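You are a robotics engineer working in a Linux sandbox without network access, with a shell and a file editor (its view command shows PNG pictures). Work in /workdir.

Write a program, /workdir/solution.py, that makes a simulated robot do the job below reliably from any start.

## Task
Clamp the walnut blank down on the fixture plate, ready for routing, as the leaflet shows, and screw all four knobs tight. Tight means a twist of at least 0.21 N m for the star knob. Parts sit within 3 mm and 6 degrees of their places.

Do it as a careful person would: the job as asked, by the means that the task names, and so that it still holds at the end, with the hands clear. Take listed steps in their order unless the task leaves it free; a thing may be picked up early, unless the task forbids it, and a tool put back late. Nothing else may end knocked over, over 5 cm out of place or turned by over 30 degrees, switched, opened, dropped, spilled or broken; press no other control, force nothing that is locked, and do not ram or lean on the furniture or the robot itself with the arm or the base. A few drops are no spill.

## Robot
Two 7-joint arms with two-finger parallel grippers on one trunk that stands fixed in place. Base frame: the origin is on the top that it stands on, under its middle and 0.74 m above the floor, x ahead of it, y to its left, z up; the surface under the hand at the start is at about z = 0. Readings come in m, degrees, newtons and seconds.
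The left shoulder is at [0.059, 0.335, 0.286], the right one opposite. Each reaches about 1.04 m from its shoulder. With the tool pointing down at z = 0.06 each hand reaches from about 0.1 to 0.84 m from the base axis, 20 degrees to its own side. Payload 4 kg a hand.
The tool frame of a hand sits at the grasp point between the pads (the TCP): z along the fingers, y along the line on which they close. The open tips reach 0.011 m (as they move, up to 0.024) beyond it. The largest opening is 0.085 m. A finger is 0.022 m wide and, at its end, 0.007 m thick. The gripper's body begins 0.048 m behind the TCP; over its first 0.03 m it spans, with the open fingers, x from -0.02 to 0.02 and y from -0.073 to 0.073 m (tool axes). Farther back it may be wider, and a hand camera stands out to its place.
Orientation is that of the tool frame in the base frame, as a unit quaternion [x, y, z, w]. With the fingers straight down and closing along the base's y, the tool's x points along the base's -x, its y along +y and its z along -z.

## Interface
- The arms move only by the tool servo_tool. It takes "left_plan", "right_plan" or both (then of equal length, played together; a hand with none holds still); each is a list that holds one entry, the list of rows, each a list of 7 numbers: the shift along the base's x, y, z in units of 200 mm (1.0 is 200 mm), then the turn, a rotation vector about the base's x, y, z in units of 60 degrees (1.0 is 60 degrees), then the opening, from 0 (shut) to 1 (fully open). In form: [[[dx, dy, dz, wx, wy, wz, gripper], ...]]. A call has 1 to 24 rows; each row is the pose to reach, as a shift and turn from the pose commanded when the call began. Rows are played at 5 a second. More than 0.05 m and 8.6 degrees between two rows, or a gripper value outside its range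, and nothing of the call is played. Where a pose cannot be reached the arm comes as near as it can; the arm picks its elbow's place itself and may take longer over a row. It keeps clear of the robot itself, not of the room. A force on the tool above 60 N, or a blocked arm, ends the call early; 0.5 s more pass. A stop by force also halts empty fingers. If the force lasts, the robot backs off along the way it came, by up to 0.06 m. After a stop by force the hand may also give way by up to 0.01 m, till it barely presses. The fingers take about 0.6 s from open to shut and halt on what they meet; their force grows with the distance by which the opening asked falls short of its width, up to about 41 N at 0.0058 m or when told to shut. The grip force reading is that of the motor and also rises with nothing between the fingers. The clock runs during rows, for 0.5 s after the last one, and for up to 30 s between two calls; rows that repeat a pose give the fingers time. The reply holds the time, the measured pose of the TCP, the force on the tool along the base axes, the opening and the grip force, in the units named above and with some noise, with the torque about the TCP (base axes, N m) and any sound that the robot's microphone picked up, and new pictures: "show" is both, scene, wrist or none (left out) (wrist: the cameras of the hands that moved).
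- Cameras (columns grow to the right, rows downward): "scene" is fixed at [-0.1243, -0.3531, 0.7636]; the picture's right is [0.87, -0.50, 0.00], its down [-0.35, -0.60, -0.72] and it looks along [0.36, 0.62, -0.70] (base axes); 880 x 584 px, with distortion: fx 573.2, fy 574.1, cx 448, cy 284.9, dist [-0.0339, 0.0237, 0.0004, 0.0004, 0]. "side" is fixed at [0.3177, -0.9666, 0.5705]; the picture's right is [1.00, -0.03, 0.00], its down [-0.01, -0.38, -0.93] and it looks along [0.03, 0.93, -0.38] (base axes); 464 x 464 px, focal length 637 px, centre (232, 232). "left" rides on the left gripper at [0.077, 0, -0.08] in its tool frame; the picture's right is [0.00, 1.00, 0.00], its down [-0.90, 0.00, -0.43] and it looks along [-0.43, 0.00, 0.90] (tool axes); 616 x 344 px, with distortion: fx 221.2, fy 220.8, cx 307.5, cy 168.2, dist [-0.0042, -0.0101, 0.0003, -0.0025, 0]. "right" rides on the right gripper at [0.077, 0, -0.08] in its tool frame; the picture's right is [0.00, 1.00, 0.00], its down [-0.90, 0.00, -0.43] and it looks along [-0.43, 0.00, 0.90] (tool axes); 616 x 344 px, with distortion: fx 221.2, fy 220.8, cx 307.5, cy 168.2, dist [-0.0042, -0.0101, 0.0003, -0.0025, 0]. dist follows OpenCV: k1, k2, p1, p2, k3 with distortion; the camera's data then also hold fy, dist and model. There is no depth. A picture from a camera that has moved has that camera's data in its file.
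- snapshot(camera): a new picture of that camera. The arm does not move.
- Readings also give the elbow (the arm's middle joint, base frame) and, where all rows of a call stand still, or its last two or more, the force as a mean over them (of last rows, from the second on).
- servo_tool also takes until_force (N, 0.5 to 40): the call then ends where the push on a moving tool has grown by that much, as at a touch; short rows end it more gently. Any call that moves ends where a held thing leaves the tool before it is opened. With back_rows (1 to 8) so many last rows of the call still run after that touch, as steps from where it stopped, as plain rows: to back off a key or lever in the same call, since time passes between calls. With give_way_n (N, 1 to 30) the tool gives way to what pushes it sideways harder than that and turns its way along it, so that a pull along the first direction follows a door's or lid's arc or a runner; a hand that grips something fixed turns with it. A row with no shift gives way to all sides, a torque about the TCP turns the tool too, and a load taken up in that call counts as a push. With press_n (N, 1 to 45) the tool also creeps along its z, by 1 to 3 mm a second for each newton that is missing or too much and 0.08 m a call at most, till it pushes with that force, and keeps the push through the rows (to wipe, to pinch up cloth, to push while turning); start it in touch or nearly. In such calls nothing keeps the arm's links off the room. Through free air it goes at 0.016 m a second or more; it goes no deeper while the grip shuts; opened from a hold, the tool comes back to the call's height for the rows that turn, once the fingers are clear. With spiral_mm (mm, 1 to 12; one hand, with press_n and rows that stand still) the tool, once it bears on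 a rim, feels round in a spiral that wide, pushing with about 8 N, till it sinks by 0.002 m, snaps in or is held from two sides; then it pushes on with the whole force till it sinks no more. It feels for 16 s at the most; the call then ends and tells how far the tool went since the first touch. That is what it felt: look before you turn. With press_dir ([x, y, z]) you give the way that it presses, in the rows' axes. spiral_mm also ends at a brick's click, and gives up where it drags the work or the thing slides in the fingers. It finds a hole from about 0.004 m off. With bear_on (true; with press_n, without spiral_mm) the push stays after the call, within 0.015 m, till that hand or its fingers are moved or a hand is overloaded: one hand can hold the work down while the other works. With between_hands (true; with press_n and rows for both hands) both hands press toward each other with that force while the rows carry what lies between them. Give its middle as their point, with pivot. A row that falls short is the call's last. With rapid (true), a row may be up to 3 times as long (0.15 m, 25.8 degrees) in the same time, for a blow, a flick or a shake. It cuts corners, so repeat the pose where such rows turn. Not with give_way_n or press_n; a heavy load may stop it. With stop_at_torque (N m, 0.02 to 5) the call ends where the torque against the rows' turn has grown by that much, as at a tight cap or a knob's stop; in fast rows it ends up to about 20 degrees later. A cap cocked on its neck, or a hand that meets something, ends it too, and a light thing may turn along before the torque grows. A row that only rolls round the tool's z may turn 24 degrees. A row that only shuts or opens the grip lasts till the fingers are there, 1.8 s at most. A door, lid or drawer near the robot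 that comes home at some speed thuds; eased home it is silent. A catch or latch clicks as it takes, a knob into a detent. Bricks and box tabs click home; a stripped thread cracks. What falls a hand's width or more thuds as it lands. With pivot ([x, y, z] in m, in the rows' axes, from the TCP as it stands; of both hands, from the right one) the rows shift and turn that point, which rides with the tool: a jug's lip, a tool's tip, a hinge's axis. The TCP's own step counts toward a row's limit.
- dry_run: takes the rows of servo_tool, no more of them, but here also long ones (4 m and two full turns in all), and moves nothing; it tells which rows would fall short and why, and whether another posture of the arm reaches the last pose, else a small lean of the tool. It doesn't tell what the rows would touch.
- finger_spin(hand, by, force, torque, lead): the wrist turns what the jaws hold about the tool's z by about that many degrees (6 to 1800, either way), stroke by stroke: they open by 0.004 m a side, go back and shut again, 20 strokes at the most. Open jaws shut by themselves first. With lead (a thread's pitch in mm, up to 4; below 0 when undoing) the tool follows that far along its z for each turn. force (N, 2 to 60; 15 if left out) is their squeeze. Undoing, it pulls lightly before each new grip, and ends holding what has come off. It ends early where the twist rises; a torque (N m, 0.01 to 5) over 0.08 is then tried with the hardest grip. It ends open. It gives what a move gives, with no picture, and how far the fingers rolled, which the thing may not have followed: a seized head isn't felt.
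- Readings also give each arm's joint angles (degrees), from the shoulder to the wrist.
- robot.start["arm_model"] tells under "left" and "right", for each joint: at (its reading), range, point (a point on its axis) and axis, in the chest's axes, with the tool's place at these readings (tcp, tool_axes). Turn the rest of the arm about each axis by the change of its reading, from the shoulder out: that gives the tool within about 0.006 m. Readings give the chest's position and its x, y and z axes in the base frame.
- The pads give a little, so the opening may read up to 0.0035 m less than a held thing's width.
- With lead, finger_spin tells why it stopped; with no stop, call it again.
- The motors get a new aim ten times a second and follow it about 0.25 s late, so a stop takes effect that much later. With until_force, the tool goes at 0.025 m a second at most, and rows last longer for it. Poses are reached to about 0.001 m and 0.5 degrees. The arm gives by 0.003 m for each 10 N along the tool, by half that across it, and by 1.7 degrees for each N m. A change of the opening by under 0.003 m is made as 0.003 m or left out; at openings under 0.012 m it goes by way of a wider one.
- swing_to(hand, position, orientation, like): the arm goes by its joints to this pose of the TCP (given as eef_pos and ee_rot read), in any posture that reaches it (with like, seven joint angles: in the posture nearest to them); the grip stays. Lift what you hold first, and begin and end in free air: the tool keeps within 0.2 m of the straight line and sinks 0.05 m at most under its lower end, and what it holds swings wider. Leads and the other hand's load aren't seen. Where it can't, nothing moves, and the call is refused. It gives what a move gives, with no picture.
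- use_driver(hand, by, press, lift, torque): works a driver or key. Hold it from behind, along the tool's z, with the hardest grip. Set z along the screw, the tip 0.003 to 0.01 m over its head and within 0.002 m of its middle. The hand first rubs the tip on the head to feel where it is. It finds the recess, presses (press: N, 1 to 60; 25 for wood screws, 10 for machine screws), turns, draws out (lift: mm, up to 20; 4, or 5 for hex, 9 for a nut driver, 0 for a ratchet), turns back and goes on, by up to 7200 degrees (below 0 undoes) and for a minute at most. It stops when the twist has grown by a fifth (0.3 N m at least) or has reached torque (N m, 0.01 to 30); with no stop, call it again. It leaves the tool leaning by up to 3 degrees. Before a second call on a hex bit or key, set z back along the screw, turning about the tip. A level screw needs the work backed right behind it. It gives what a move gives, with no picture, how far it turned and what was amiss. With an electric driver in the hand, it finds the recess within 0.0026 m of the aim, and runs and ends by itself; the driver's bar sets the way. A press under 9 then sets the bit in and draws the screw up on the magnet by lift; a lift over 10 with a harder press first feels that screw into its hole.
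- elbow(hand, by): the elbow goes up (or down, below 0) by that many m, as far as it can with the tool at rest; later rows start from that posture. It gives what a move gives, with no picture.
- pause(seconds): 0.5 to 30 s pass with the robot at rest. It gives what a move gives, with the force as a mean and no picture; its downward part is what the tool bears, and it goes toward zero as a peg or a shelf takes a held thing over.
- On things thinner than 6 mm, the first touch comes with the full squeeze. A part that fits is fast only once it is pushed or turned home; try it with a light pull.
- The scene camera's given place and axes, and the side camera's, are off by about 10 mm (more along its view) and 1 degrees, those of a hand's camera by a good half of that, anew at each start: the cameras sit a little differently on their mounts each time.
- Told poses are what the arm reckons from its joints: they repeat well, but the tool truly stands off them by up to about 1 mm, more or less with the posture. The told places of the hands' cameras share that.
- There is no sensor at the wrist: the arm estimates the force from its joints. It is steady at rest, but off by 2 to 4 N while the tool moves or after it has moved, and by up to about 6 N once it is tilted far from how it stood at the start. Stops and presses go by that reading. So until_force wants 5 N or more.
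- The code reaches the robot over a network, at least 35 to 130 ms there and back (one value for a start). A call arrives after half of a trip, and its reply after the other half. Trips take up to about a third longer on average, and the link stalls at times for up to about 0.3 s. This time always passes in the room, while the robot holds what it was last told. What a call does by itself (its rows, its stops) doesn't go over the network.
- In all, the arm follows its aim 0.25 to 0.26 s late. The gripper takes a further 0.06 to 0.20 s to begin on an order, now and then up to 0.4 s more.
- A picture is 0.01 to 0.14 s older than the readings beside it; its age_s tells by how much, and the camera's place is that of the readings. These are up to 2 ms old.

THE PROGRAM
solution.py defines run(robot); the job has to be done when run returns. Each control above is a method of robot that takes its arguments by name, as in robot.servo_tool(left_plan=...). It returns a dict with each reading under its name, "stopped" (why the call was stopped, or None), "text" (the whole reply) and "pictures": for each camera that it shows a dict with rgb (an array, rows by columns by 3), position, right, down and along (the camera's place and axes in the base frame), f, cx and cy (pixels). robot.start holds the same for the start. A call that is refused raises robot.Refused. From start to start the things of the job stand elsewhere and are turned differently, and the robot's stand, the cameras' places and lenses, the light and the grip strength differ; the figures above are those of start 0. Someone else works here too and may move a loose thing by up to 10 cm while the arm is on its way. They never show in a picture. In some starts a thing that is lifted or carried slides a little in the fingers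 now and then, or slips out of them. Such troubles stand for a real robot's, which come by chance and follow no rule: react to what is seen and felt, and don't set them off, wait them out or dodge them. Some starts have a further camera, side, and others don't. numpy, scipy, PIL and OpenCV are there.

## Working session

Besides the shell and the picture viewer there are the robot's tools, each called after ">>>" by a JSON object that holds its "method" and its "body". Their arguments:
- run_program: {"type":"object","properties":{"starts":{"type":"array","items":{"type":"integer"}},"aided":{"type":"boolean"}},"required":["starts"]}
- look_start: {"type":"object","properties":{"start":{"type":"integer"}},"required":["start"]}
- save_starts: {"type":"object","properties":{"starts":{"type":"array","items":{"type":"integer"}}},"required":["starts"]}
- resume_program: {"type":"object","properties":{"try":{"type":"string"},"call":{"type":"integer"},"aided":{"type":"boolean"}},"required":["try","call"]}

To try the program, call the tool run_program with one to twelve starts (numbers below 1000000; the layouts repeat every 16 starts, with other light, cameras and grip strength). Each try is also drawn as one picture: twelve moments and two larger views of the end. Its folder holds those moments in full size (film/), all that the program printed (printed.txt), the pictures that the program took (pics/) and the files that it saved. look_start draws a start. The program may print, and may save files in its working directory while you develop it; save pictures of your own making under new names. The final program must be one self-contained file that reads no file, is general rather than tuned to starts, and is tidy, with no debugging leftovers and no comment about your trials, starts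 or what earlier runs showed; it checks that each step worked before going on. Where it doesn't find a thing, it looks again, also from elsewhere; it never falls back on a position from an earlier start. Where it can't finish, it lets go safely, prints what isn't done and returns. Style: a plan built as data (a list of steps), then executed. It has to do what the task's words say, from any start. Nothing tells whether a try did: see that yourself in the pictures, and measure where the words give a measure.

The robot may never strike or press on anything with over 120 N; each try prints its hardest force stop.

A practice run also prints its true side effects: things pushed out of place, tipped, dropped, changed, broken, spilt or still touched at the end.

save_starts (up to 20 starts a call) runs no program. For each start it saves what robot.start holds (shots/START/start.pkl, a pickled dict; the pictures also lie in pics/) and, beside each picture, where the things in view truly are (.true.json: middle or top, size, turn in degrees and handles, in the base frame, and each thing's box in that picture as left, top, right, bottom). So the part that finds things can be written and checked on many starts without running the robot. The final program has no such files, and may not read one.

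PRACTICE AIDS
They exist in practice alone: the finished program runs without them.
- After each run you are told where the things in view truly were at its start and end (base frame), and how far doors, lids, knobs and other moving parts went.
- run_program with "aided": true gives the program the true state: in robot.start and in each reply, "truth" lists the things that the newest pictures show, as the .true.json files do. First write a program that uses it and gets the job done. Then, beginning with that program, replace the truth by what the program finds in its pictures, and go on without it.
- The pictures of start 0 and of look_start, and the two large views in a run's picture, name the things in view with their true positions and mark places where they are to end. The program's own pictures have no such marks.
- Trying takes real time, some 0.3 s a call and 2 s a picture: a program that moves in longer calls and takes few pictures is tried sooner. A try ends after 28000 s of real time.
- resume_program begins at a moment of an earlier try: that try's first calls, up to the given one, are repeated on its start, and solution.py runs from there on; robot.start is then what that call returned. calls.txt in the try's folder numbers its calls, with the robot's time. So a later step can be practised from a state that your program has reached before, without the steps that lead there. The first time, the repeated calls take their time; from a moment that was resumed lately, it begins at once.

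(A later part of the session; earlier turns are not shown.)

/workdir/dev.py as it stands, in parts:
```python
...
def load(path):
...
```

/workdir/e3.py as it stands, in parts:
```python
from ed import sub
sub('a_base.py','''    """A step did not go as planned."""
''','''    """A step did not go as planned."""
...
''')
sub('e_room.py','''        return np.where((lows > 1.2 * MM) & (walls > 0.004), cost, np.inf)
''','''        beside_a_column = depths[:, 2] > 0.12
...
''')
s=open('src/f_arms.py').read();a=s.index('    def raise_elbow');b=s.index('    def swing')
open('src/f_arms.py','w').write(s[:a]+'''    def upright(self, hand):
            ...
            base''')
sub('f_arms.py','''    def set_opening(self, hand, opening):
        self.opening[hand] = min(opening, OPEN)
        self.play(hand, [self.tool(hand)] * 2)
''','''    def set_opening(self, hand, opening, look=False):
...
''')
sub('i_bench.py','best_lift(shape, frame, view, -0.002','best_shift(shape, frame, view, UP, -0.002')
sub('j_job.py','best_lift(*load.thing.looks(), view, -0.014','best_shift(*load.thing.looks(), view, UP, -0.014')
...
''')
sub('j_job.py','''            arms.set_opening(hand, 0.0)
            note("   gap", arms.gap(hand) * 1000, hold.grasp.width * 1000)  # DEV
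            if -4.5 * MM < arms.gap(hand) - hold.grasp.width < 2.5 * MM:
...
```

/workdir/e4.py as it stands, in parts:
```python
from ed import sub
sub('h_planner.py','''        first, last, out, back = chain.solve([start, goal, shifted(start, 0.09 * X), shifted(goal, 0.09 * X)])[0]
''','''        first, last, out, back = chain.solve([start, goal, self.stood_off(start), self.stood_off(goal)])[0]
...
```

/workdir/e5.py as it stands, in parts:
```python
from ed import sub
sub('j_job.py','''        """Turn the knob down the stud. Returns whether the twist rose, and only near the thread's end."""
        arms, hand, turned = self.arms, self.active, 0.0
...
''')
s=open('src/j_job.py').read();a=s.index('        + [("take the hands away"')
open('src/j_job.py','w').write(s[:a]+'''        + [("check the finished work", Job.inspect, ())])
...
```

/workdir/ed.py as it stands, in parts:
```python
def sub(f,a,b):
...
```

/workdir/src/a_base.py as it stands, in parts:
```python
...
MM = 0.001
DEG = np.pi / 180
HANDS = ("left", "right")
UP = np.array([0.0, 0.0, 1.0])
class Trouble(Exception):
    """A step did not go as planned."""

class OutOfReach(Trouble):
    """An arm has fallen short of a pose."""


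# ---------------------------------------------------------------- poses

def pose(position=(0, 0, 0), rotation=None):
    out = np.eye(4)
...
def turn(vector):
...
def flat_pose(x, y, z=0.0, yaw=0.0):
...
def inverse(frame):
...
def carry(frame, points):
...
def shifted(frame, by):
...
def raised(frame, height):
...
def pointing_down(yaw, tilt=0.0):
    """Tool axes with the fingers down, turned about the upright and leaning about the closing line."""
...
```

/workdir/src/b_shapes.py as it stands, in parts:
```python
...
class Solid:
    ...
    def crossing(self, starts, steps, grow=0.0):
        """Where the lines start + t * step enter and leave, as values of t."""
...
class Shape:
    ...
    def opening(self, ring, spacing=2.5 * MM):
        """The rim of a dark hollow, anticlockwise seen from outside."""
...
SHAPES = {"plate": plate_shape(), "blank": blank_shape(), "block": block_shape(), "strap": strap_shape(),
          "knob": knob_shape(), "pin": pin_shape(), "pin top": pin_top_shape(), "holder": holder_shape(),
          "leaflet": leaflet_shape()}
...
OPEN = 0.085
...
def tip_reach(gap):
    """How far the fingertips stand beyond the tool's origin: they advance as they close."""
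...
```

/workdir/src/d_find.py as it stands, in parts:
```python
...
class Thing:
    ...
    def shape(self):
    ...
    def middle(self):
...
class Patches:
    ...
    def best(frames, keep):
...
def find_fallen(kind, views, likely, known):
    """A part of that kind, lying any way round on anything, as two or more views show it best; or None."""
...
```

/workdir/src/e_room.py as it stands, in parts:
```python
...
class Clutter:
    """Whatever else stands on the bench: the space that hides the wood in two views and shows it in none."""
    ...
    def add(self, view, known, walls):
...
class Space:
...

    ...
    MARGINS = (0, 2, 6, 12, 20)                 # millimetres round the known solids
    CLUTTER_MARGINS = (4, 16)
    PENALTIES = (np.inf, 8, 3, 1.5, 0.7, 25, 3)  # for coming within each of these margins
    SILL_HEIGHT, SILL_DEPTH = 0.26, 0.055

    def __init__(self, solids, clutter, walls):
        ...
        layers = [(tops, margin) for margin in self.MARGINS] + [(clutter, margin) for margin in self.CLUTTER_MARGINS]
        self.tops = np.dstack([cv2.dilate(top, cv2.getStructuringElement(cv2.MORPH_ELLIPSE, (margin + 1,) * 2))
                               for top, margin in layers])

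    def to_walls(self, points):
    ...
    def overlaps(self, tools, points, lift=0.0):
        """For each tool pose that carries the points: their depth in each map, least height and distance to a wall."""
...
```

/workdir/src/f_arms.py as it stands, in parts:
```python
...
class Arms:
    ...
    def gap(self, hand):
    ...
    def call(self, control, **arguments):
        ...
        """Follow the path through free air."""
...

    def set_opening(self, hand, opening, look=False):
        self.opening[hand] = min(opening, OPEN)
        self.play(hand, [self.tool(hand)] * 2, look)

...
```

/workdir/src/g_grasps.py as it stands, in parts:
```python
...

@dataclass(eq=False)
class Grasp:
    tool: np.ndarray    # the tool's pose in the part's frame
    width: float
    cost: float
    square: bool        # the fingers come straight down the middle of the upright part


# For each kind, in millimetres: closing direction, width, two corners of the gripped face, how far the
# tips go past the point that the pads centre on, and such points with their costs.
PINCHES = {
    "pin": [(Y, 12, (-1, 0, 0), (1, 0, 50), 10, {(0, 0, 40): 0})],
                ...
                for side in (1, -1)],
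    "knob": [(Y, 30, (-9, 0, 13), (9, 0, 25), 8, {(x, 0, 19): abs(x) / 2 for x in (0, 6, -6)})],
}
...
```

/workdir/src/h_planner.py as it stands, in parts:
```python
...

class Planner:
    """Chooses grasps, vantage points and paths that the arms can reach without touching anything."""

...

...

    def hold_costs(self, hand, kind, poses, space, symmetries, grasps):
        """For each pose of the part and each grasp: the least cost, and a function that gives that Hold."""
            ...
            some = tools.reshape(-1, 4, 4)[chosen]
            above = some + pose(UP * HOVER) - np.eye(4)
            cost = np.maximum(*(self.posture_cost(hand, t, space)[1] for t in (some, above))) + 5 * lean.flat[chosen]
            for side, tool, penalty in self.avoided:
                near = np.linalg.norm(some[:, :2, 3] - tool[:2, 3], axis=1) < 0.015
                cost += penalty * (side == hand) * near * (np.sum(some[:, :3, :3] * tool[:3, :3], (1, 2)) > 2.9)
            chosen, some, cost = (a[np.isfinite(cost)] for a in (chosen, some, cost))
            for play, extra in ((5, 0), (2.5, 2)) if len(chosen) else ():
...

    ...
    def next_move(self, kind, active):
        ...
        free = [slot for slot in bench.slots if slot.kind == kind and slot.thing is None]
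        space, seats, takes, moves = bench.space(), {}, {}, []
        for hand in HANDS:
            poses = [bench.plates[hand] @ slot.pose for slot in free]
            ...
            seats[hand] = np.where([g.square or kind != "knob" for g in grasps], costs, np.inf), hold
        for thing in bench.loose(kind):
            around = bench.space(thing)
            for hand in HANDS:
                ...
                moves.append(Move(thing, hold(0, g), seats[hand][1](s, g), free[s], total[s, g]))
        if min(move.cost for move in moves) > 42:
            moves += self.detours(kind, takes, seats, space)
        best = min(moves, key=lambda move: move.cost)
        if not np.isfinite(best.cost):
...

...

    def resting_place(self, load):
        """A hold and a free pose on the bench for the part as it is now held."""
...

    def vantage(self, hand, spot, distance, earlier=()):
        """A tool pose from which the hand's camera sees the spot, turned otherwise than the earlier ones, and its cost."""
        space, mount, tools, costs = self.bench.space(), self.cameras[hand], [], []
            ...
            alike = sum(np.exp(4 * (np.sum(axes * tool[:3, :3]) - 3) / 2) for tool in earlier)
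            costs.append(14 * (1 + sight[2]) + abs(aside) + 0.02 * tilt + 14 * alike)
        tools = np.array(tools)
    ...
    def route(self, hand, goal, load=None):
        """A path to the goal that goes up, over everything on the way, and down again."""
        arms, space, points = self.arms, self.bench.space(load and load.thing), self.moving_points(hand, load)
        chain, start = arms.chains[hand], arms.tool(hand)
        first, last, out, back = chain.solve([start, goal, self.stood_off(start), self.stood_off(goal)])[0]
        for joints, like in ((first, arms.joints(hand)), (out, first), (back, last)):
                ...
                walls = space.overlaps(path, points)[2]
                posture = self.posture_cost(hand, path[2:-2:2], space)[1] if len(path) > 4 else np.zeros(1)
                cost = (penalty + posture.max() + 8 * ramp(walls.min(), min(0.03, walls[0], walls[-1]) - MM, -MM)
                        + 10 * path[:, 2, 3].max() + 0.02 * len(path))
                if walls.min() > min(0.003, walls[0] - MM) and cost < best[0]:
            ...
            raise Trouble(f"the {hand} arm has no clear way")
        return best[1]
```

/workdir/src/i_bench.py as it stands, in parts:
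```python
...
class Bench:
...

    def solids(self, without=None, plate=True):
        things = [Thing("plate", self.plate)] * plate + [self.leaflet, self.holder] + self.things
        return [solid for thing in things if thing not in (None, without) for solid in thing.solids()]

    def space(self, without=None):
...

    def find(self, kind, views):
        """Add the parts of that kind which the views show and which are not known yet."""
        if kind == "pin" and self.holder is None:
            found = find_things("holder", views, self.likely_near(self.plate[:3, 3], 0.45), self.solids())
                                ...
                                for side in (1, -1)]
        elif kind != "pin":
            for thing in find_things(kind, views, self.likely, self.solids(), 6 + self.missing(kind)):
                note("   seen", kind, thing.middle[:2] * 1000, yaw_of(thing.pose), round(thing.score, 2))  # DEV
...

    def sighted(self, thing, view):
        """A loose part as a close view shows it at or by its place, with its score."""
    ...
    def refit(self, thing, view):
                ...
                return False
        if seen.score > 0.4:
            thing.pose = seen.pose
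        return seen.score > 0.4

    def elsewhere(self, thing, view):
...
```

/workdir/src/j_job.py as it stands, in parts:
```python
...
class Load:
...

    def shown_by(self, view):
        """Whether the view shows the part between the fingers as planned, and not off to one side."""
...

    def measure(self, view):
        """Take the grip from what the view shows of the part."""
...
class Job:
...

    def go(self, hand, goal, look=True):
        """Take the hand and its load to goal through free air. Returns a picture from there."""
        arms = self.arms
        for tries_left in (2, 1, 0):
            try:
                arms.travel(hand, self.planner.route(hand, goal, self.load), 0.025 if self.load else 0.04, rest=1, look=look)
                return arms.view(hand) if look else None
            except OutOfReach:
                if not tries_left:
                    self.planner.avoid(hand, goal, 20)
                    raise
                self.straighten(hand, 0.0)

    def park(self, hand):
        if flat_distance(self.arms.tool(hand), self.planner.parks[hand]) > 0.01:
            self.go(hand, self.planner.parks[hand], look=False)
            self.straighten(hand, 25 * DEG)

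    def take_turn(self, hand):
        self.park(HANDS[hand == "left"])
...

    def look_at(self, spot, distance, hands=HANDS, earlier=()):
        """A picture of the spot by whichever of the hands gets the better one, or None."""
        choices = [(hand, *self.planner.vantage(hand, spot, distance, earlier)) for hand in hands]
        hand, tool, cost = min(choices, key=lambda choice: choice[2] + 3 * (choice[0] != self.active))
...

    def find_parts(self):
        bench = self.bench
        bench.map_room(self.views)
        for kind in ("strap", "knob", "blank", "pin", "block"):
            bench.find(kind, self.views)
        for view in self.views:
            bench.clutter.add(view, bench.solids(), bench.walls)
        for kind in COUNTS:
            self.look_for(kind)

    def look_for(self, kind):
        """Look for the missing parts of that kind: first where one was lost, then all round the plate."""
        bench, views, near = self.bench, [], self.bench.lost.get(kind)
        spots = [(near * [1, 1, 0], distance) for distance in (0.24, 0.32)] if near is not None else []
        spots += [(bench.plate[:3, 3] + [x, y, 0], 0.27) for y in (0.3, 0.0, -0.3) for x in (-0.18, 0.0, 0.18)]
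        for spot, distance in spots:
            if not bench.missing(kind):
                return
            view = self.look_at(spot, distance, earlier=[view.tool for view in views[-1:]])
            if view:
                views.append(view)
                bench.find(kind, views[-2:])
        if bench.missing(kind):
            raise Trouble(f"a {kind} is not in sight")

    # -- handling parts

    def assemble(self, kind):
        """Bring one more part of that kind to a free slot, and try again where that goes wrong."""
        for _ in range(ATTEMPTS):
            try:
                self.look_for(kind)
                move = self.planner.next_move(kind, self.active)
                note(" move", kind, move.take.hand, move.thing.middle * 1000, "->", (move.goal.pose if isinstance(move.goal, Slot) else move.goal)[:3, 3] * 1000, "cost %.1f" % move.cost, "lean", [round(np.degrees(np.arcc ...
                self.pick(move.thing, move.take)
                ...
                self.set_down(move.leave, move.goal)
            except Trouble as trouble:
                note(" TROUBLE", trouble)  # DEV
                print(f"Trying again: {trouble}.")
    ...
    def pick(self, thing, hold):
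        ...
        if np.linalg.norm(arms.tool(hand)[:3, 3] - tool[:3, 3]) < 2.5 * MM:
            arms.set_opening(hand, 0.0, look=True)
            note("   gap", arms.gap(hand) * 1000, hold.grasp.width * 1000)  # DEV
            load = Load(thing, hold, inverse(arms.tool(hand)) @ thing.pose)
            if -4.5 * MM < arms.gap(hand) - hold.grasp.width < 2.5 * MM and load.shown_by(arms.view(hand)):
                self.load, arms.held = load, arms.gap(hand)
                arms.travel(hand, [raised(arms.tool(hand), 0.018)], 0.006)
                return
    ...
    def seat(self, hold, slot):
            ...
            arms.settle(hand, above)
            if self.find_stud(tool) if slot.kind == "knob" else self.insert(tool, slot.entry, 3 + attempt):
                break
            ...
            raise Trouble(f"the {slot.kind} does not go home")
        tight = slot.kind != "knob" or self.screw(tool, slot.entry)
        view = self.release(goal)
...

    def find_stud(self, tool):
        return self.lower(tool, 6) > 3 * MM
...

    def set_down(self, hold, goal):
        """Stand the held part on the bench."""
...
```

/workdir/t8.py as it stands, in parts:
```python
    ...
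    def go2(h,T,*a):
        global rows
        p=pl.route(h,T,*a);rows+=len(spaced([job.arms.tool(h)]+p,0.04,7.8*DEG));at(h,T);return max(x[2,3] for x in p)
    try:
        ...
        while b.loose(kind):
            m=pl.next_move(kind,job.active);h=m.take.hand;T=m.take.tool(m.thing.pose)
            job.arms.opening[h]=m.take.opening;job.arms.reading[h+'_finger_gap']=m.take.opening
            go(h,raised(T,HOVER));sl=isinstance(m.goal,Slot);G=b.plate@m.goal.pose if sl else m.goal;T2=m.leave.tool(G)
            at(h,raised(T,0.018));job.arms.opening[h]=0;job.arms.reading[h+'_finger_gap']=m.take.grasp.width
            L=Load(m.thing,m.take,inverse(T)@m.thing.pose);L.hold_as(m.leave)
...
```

```bash
cd /workdir && cp -r src v/src_bak1 && python3 - <<'E'
from ed import sub
# ---- room
sub('e_room.py','''    CLUTTER_MARGINS = (4, 16)
    PENALTIES = (np.inf, 8, 3, 1.5, 0.7, 25, 3)  # for coming within each of these margins
''','''    CLUTTER_MARGINS = (4, 16, 0, -8)            # the clutter is mapped somewhat larger than it is
    PENALTIES = (np.inf, 8, 3, 1.5, 0.7, 25, 3, 30, 60)     # for coming within each of these margins
''')
sub('e_room.py','''        self.tops = np.dstack([cv2.dilate(top, cv2.getStructuringElement(cv2.MORPH_ELLIPSE, (margin + 1,) * 2))
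                               for top, margin in layers])
''','''        self.tops = np.dstack([cv2.morphologyEx(top, cv2.MORPH_DILATE if margin > 0 else cv2.MORPH_ERODE,
                                                cv2.getStructuringElement(cv2.MORPH_ELLIPSE, (abs(margin) + 1,) * 2))
                               for top, margin in layers])
''')
# ---- grasps
sub('g_grasps.py','''    "knob": [(Y, 30, (-9, 0, 13), (9, 0, 25), 8, {(x, 0, 19): abs(x) / 2 for x in (0, 6, -6)})],''',
'''    "knob": [(Y, 30, (-9, 0, 13), (9, 0, 25), 8, {(x, 0, 19): abs(x) / 2 for x in (0, 6, -6)}),
             (X, 33, (0, -2, 13), (0, 2, 25), 8, {(0, 0, 19): 6})],''')
# ---- planner
sub('h_planner.py','''class Planner:''','''@dataclass
class Slide:
    """The shut fingertips bear on a part at tool, and draw it along by shift."""
    thing: Thing
    hand: str
    tool: np.ndarray
    shift: np.ndarray
    cost: float


class Planner:''')
sub('h_planner.py','''            cost = np.maximum(*(self.posture_cost(hand, t, space)[1] for t in (some, above))) + 5 * lean.flat[chosen]
            for side, tool, penalty in self.avoided:
                near = np.linalg.norm(some[:, :2, 3] - tool[:2, 3], axis=1) < 0.015
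                cost += penalty * (side == hand) * near * (np.sum(some[:, :3, :3] * tool[:3, :3], (1, 2)) > 2.9)
''','''            cost = self.reach_cost(hand, some, space)
''')
sub('h_planner.py','''            above = some + pose(UP * HOVER) - np.eye(4)
''','')
sub('h_planner.py','''    def hold_costs(self''','''    def reach_cost(self, hand, tools, space):
        """What it costs the arm to come down to each of the tool poses."""
        above = tools + pose(UP * HOVER) - np.eye(4)
        cost = np.maximum(*(self.posture_cost(hand, some, space)[1] for some in (tools, above)))
        for side, tool, penalty in self.avoided:
            near = np.linalg.norm(tools[:, :2, 3] - tool[:2, 3], axis=1) < 0.015
            cost += penalty * (side == hand) * near * (np.sum(tools[:, :3, :3] * tool[:3, :3], (1, 2)) > 2.9)
        return cost + 5 * np.arccos(np.clip(-tools[:, 2, 2], -1, 1))

    def hold_costs(self''')
sub('h_planner.py','''        space, seats, takes, moves = bench.space(), {}, {}, []
''','''        in_the_way = [thing for thing in bench.loose(kind) if bench.over_plate(thing)][:1]
        space, seats, takes, moves = bench.space(*in_the_way), {}, {}, []
''')
sub('h_planner.py','''        for thing in bench.loose(kind):
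            around''','''        for thing in in_the_way or bench.loose(kind):
            around''')
sub('h_planner.py','''        if min(move.cost for move in moves) > 42:
            moves += self.detours(kind, takes, seats, space)
''','''        if min(move.cost for move in moves) > 33:
            moves += self.detours(kind, takes, seats, space)
        if min(move.cost for move in moves) > 33:
            for thing in {move.thing for move in moves}:
                if min(takes[thing, hand][0].min() for hand in HANDS) > 27:
                    moves += self.slides(thing)
''')
sub('h_planner.py','''    def resting_place(self''','''    def slides(self, thing):
        """Ways to draw a part that the fingers can hardly get round to where they can."""
        space, kind, found = self.bench.space(thing), thing.kind, []
        shifts = np.array([length * yaw[:3, 0] for yaw in turns(12) for length in (0.025, 0.05)])
        points = carry(thing.pose, thing.shape.middle + 0.9 * (thing.shape.points[::3] - thing.shape.middle))
        swept = [space.overlaps(np.array([pose(share * shift) for shift in shifts]), points)[0] for share in (0.3, 0.65, 1)]
        ends = [shifted(thing.pose, shift) for shift in shifts]
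        onward = np.min([self.hold_costs(hand, kind, ends, space, SYMMETRIES[kind], grasps_of(kind))[0].min(1) for hand in HANDS], 0)
        onward += 40 * np.linalg.norm(shifts, axis=1) + np.where(np.max(swept, 0)[:, [0, 5]].max(1) > 0, np.inf, 0)
        spans = [solid.crossing(thing.middle, UP) for solid in thing.solids()]
        top = thing.middle + UP * max(leave for enter, leave in spans if enter < leave)
        tools = np.array([pose(top, pointing_down(yaw * DEG, tilt * DEG)) @ pose((0.011 * np.sign(tilt), 0, -tip_reach(0)))
                          for yaw in range(0, 360, 15) for tilt in (0, 15, -15, 30, -30, 45, -45)])
        for hand, k in itertools.product(HANDS, np.argsort(onward)[:5]):
            costs = np.max([self.reach_cost(hand, some, space) + space.cost(some, hand_points(0))
                            for some in (tools + pose(share * shifts[k]) - np.eye(4) for share in (0, 0.5, 1))], 0)
            found.append(Slide(thing, hand, tools[np.argmin(costs)], shifts[k], costs.min() + onward[k] + 15))
        return found

    def resting_place(self''')
sub('h_planner.py','''earlier=()):
        """A tool pose from which the hand's camera sees the spot, turned otherwise than the earlier ones, and its cost."""''','''earlier=(), slant=0.0):
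        """A tool pose, turned otherwise than the earlier ones, whose camera sees the spot at about that slant; and its cost."""''')
sub('h_planner.py','''costs.append(14 * (1 + sight[2]) + abs(aside)''','''costs.append(7 * (1 + 3 * slant) * (np.arccos(-sight[2]) - slant) ** 2 + abs(aside)''')
sub('h_planner.py','''                posture = self.posture_cost(hand, path[2:-2:2], space)[1] if len(path) > 4 else np.zeros(1)
''','''                posture = self.posture_cost(hand, path[2:-2:2], space)[1] if len(path) > 4 else np.zeros(1)
                posture = posture[np.argmax(np.isfinite(posture[:8])):]     # an awkward start has to be left somehow
''')
sub('h_planner.py','''        """A path to the goal that goes up, over everything on the way, and down again."""''','''        """A path to the goal that goes up, over everything on the way, and down again.

        It comes in two parts, of which the second, mostly empty, runs close to the clutter.
        """''')
sub('h_planner.py','''        return best[1]
''','''        path = spaced([start] + best[1], 0.004, 1.5 * DEG)
        free = 1 + np.flatnonzero(space.overlaps(np.array(path), points)[0][:, 5] < 0).max(initial=0)
        return path[:free], path[free:]
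''')
# ---- bench
sub('i_bench.py','''    def solids(self, without=None, plate=True):
        things = [Thing("plate", self.plate)] * plate + [self.leaflet, self.holder] + self.things
        return [solid for thing in things if thing not in (None, without) for solid in thing.solids()]
''','''    def known(self):
        return list(filter(None, [Thing("plate", self.plate), self.leaflet, self.holder] + self.things))

    def solids(self, without=None, plate=True):
        return [solid for thing in self.known()[not plate:] if thing is not without for solid in thing.solids()]

    def over_plate(self, thing):
        corners = carry(inverse(self.plate) @ thing.pose, thing.shape.corners)
        return np.all(np.abs(corners[:, :2]) < SHAPES["plate"].corners[:, :2].max(0) - 0.005, 1).any()
''')
sub('i_bench.py','''    def find(self, kind, views):
        """Add the parts of that kind which the views show and which are not known yet."""
        if kind == "pin" and self.holder is None:''','''    def map_clutter(self, views):
        self.clutter = Clutter()
        for view in views:
            self.clutter.add(view, self.solids(), self.walls)

    def find(self, kind, views):
        """Add the parts of that kind which the views show standing upright on the bench or in their holder."""
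        if kind == "pin":''')
sub('i_bench.py','''        elif kind != "pin":
            for thing''','''        else:
            for thing''')
sub('i_bench.py','''    def sighted(self''','''    def stray(self, kind, views, spot):
        """A part of that kind that is not accounted for, best near the spot, or None."""
        near = self.likely_near(spot, 0.12)
        thing = find_fallen(kind, views, lambda point: 0.7 * self.likely(point) + 0.3 * near(point), self.known())
        note("   stray", thing and (kind, thing.middle * 1000, round(thing.score, 2), "tilt %.0f" % np.degrees(np.arccos(np.clip(thing.pose[2, 2], -1, 1)))))  # DEV
        return thing if thing and thing.score > (0.25 if kind == "pin" else 0.33) else None

    def sighted(self''')
sub('i_bench.py','''        if seen.score > 0.4:
            thing.pose = seen.pose
        return seen.score > 0.4
''','''        if seen.score < min(0.4, 0.75 * thing.score):
            return False
        thing.pose = seen.pose
        return True
''')
# ---- job
s=open('src/j_job.py').read()
i=s.index('    def shown_by');j=s.index('    def measure');s=s[:i]+s[j:]
i=s.index('    def go(self');j=s.index('    def park');s=s[:i]+'''    def go(self, hand, goal, look=True):
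        """Take the hand and its load to goal, feeling the way near clutter. Returns a picture from there."""
        arms = self.arms
        for tries_left in (2, 1, 0):
            try:
                free, close = self.planner.route(hand, goal, self.load)
                arms.travel(hand, free, 0.025 if self.load else 0.04, rest=1, look=look and not close)
                if close and arms.move(hand, close, 0.004, rest=1, look=look, until_force=10):
                    self.planner.avoid(hand, goal, 60)
                    arms.move(hand, [raised(arms.tool(hand), 0.04)], 0.015)
                    raise Trouble(f"something is in the way of the {hand} hand")
                return arms.view(hand) if look else None
            except OutOfReach:
                if not tries_left:
                    self.planner.avoid(hand, goal, 20)
                    raise
                self.straighten(hand, 0.0)

'''+s[j:]
i=s.index('    def find_parts');j=s.index('    # -- handling parts');s=s[:i]+'''    def find_parts(self):
        bench = self.bench
        bench.map_room(self.views)
        for kind in ("strap", "knob", "blank", "pin", "block"):
            bench.find(kind, self.views)
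        bench.map_clutter(self.views)
        for kind in filter(bench.missing, COUNTS):
            self.look_for(kind)
            bench.map_clutter(self.views)
        self.views.clear()

    def look_for(self, kind):
        """Look for the missing parts of that kind from three sides: where one was lost, then all round the plate."""
        bench = self.bench
        spots = [bench.lost[kind] * [1, 1, 0]] * 2 if kind in bench.lost else []
        spots += [bench.plate[:3, 3] + [x, y, 0] for y in (0.3, -0.3, 0.0) for x in (-0.15, 0.12)]
        for spot in spots:
            for _ in range(2 * bench.missing(kind)):
                views = []
                for distance, slant in ((0.24, 0), (0.22, 40 * DEG), (0.22, 40 * DEG)):
                    views += filter(None, [self.look_at(spot, distance, HANDS, [view.tool for view in views], slant)])
                thing = bench.stray(kind, views, spot)
                if thing is None:
                    break
                if np.linalg.norm((thing.middle - spot)[:2]) < 0.06:
                    bench.things.append(thing)
                if not bench.missing(kind):
                    return
                spot = thing.middle
        if bench.missing(kind):
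            raise Lost(f"a {kind} is not in sight")

'''+s[j:]
i=s.index('    def find_stud');j=s.index('    def set_down');s=s[:i]+'''    def start_thread(self, tool):
        """Set the knob on its stud and give it a first turn. Returns whether it then withstands a light pull."""
        arms, hand = self.arms, self.active
        self.lower(tool, 8)
        start = arms.tool(hand)
        rolls = [start @ flat_pose(0, 0, 0, degrees * DEG) for degrees in (0, 0, *range(15, 151, 15))]
        arms.play(hand, rolls, press_n=5, press_dir=[0, 0, -1])
        turned = arms.tool(hand)
        arms.move(hand, [raised(turned, 0.007)], 0.0012, until_force=12)
        note("   pull", (turned - tool)[:3, 3] * 1000, (arms.tool(hand) - turned)[:3, 3] * 1000, arms.reading[hand + "_ft_force"])  # DEV
        return bool(arms.reading["stopped"]) and arms.tool(hand)[2, 3] - turned[2, 3] < 4 * MM

    def screw(self, tool):
        """Turn the knob down the stud. Returns whether it bore the twist twice running."""
        arms, hand, bore = self.arms, self.active, False
        arms.held, height = None, arms.tool(hand)[2, 3] - tool[2, 3]
        for _ in range(8):
            stopped = arms.call("finger_spin", hand=hand, by=1800, lead=THREAD / MM, torque=TWIST, force=20)
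            rolled = abs(arms.reading["fingers rolled"]) / 360
            arms.opening[hand], height = max(arms.gap(hand), 0.044), max(height - rolled * THREAD, 0.0)
            note("   spin", (arms.tool(hand)[:3, 3] - tool[:3, 3]) * 1000, arms.reading["t"], arms.reading["fingers rolled"], arms.reading["strokes"], arms.gap(hand) * 1000)  # DEV
            bore_before, bore = bore, "torque asked for" in (stopped or "")
            if bore and bore_before and rolled < 0.1:
                return True
            if stopped and not bore:
                arms.set_opening(hand, arms.opening[hand])
                arms.travel(hand, [raised(arms.tool(hand), 0.045)], 0.015)
                self.straighten(hand, 0.0)
                self.go(hand, raised(tool, height + 0.03), look=False)
                arms.move(hand, [raised(tool, height)], 0.004, until_force=8)
        return False

    def slide(self, way):
        """Draw a part along under the shut fingertips."""
        arms, hand, thing = self.arms, way.hand, way.thing
        self.take_turn(hand)
        self.planner.avoid(hand, way.tool, 15)
        arms.set_opening(hand, 0.0)
        self.go(hand, raised(way.tool, 0.03), look=False)
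        arms.move(hand, [raised(way.tool, -0.004)], 0.004, until_force=7)
        note("   slide touch", (arms.tool(hand) - way.tool)[:3, 3] * 1000)  # DEV
        if arms.tool(hand)[2, 3] - way.tool[2, 3] < 0.008:
            arms.move(hand, [shifted(arms.tool(hand), way.shift)], 0.005, press_n=7, press_dir=[0, 0, -1])
            thing.pose = shifted(thing.pose, way.shift)
        if not self.bench.refit(thing, arms.look(hand, [raised(arms.tool(hand), HOVER)], 0.02)):
            self.bench.forget(thing, thing.middle)

'''+s[j:]
open('src/j_job.py','w').write(s)
sub('j_job.py','''hands=HANDS, earlier=()):''','''hands=HANDS, earlier=(), slant=0.0):''')
sub('j_job.py','''distance, earlier)) for hand''','''distance, earlier, slant)) for hand''')
sub('j_job.py','''self.find_stud(tool) if''','''self.start_thread(tool) if''')
sub('j_job.py','''self.screw(tool, slot.entry)''','''self.screw(tool)''')
sub('j_job.py','''            arms.set_opening(hand, 0.0, look=True)
''','''            arms.set_opening(hand, 0.0)
''')
sub('j_job.py','''            load = Load(thing, hold, inverse(arms.tool(hand)) @ thing.pose)
            if -4.5 * MM < arms.gap(hand) - hold.grasp.width < 2.5 * MM and load.shown_by(arms.view(hand)):
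                self.load, arms.held = load, arms.gap(hand)
''','''            if -4.5 * MM < arms.gap(hand) - hold.grasp.width < 3.5 * MM:
                self.load, arms.held = Load(thing, hold, inverse(arms.tool(hand)) @ thing.pose), arms.gap(hand)
''')
sub('j_job.py','''                note(" move", kind''','''                if isinstance(move, Slide):
                    note(" move slide", kind, move.hand, move.thing.middle * 1000, move.shift * 1000, move.cost, move.tool[:3, 2])  # DEV
                    self.slide(move)
                    continue
                note(" move", kind''')
sub('j_job.py','''            except Trouble as trouble:
                note(" TROUBLE", trouble)  # DEV''','''            except Lost:
                raise
            except Trouble as trouble:
                note(" TROUBLE", trouble)  # DEV''')
sub('a_base.py','''class OutOfReach(Trouble):
    """An arm has fallen short of a pose."""
''','''class OutOfReach(Trouble):
    """An arm has fallen short of a pose."""


class Lost(Trouble):
    """A part is nowhere to be seen."""
''')
sub('f_arms.py','''    def set_opening(self, hand, opening, look=False):
        self.opening[hand] = min(opening, OPEN)
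        self.play(hand, [self.tool(hand)] * 2, look)''','''    def set_opening(self, hand, opening):
        self.opening[hand] = min(opening, OPEN)
        self.play(hand, [self.tool(hand)] * 2)''')
s=open('t8.py').read()
s=s.replace("p=pl.route(h,T,*a);rows","p=sum(pl.route(h,T,*a),[]);rows")
s=s.replace("""m=pl.next_move(kind,job.active);h=m.take.hand""","""m=pl.next_move(kind,job.active)
            if isinstance(m,Slide):
                out.append('slide%s%.0f/%d°%s'%(m.hand[0].upper(),m.cost,lean(m.tool),(m.shift[:2]*1e3).round()));m.thing.pose=shifted(m.thing.pose,m.shift);continue
            h=m.take.hand""")
open('t8.py','w').write(s)
E
cat > t30.py <<'E'
from t8 import *
def plan_out(job,at,kind):
    b,pl,out=job.bench,job.planner,[]
    for n in range(6):
        t0=time.time()
        try: m=pl.next_move(kind,job.active)
        except Trouble as e: out.append('FAIL');break
        if isinstance(m,Slide):
            out.append('slide%s%.0f/%d°%s'%(m.hand[0].upper(),m.cost,lean(m.tool),(m.shift[:2]*1e3).round()));m.thing.pose=shifted(m.thing.pose,m.shift);continue
        h=m.take.hand;T=m.take.tool(m.thing.pose);sl=isinstance(m.goal,Slot);G=b.plate@m.goal.pose if sl else m.goal
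        out.append('%s%.0f %d°>%d° w%.0f %s %.0fs'%(h[0].upper(),m.cost,lean(T),lean(m.leave.tool(G)),m.take.grasp.width*1e3,'SEAT' if sl else 'tilt%.0f'%np.degrees(np.arccos(G[2,2])),time.time()-t0));m.thing.pose=G;job.active=h
        if sl: break
    return out
for s in map(int,sys.argv[1:]):
  for kind in ('pin','block','strap','knob'):
    for r,rest in enumerate(RESTS[kind]):
        if r==0 and kind!='pin': continue
        job,at=setup(s);b=job.bench;rng=np.random.default_rng(s*10+r)
        order=list(COUNTS);th=b.loose(kind)[rng.integers(COUNTS[kind])]
        for k in order[:order.index(kind)+1]:
            for t,sl in zip([t for t in b.loose(k) if t is not th],[sl for sl in b.slots if sl.kind==k]): t.pose=b.plate@sl.pose;sl.thing=t
        th.pose=flat_pose(*(th.middle[:2]+[0.04*(kind=='pin'),0]),0,rng.uniform(0,6.28))@rest
        print(s,kind,r,(th.middle[:2]*1e3).round(),plan_out(job,at,kind),flush=True)
E
(OMP_NUM_THREADS=1 python3 t30.py 1 10 > v/o1.txt 2>&1 & OMP_NUM_THREADS=1 python3 t30.py 14 7 > v/o2.txt 2>&1; wait); cat v/o1.txt v/o2.txt
```

```text
1 pin 0 [250. 234.] ['R4 0°>0° w12 SEAT 1s']
1 pin 1 [250. 286.] ['slideR25/15°[ -0. -50.]', 'R47 0°>0° w12 tilt90 3s', 'L31 45°>45° w12 tilt0 7s', 'L0 0°>0° w12 SEAT 1s']
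1 block 1 [72. 55.] ['slideR25/30°[50.  0.]', 'R38 0°>0° w40 tilt90 5s', 'R19 45°>45° w40 SEAT 0s']
1 block 2 [515. 257.] ['R46 45°>45° w20 tilt90 5s', 'L20 45°>45° w20 SEAT 0s']
1 block 3 [185. 144.] ['L45 45°>45° w40 tilt90 5s', 'L18 45°>45° w40 SEAT 0s']
1 strap 1 [ 230. -238.] ['FAIL']
1 strap 2 [113. -30.] ['slideL23/15°[ -0. -50.]', 'FAIL']
1 strap 3 [ 357. -196.] ['FAIL']
1 knob 1 [ 382. -349.] ['FAIL']
1 knob 2 [ 296. -342.] ['R35 45°>45° w33 tilt0 8s', 'R0 0°>0° w30 SEAT 2s']
1 knob 3 [ 563. -296.] ['L27 31°>45° w30 tilt0 8s', 'L1 0°>0° w30 SEAT 2s']
10 pin 0 [250. 134.] ['L4 15°>15° w12 SEAT 1s']
10 pin 1 [250. 186.] ['slideR23/15°[ 0. 50.]', 'R34 45°>45° w12 tilt0 6s', 'R3 15°>15° w12 SEAT 1s']
10 block 1 [507. 229.] ['L31 0°>0° w40 tilt90 3s', 'L14 45°>45° w40 SEAT 0s']
10 block 2 [507. 229.] ['L19 45°>45° w20 SEAT 0s']
10 block 3 [416. 237.] ['L43 45°>45° w20 tilt90 3s', 'R18 45°>45° w20 SEAT 0s']
10 strap 1 [ 251. -481.] ['FAIL']
10 strap 2 [ 251. -481.] ['FAIL']
10 strap 3 [ 369. -497.] ['slideR27/30°[25. 43.]', 'FAIL']
10 knob 1 [ 144. -141.] ['FAIL']
10 knob 2 [ 144. -141.] ['L45 0°>26° w33 tilt64 6s', 'L24 31°>45° w30 tilt0 12s', 'L0 0°>0° w30 SEAT 2s']
10 knob 3 [ 229. -396.] ['L25 31°>45° w30 tilt0 9s', 'L0 0°>0° w30 SEAT 2s']
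14 pin 0 [300. 684.] ['L3 0°>0° w12 SEAT 1s']
14 pin 1 [300. 736.] ['FAIL']
14 block 1 [317. 726.] ['L24 45°>45° w40 SEAT 0s']
14 block 2 [ 64. 655.] ['L18 45°>45° w20 SEAT 0s']
14 block 3 [344. 804.] ['L38 45°>45° w20 tilt90 6s', 'L17 45°>45° w20 SEAT 0s']
14 strap 1 [118. 240.] ['FAIL']
14 strap 2 [ 83. 150.] ['FAIL']
14 strap 3 [544. 178.] ['FAIL']
14 knob 1 [359. 208.] ['R69 45°>45° w33 tilt90 10s', 'L35 45°>45° w33 tilt0 7s', 'L2 0°>0° w30 SEAT 1s']
14 knob 2 [323. 263.] ['L33 45°>45° w33 tilt0 10s', 'L2 0°>0° w30 SEAT 1s']
14 knob 3 [461. 192.] ['L26 31°>45° w30 tilt0 10s', 'L2 0°>0° w30 SEAT 1s']
7 pin 0 [250. 334.] ['R3 0°>0° w12 SEAT 1s']
7 pin 1 [250. 334.] ['R44 0°>0° w12 tilt90 5s', 'R28 45°>45° w12 tilt0 5s', 'R2 0°>0° w12 SEAT 1s']
7 block 1 [256. 244.] ['R26 0°>0° w40 tilt90 6s', 'R11 45°>45° w40 SEAT 0s']
7 block 2 [256. 244.] ['L18 45°>45° w20 SEAT 0s']
7 block 3 [256. 244.] ['L38 45°>45° w40 tilt90 6s', 'R15 45°>45° w40 SEAT 0s']
7 strap 1 [ 275. -256.] ['FAIL']
7 strap 2 [ 275. -256.] ['FAIL']
7 strap 3 [ 275. -256.] ['FAIL']
7 knob 1 [ 104. -178.] ['L69 45°>45° w33 tilt90 9s', 'L34 45°>45° w33 tilt0 13s', 'L2 0°>0° w30 SEAT 2s']
7 knob 2 [ 104. -178.] ['R71 30°>30° w33 tilt90 9s', 'R29 45°>45° w33 tilt0 12s', 'R1 0°>0° w30 SEAT 2s']
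7 knob 3 [ 104. -178.] ['L26 31°>45° w30 tilt0 9s', 'L1 0°>0° w30 SEAT 2s']
```

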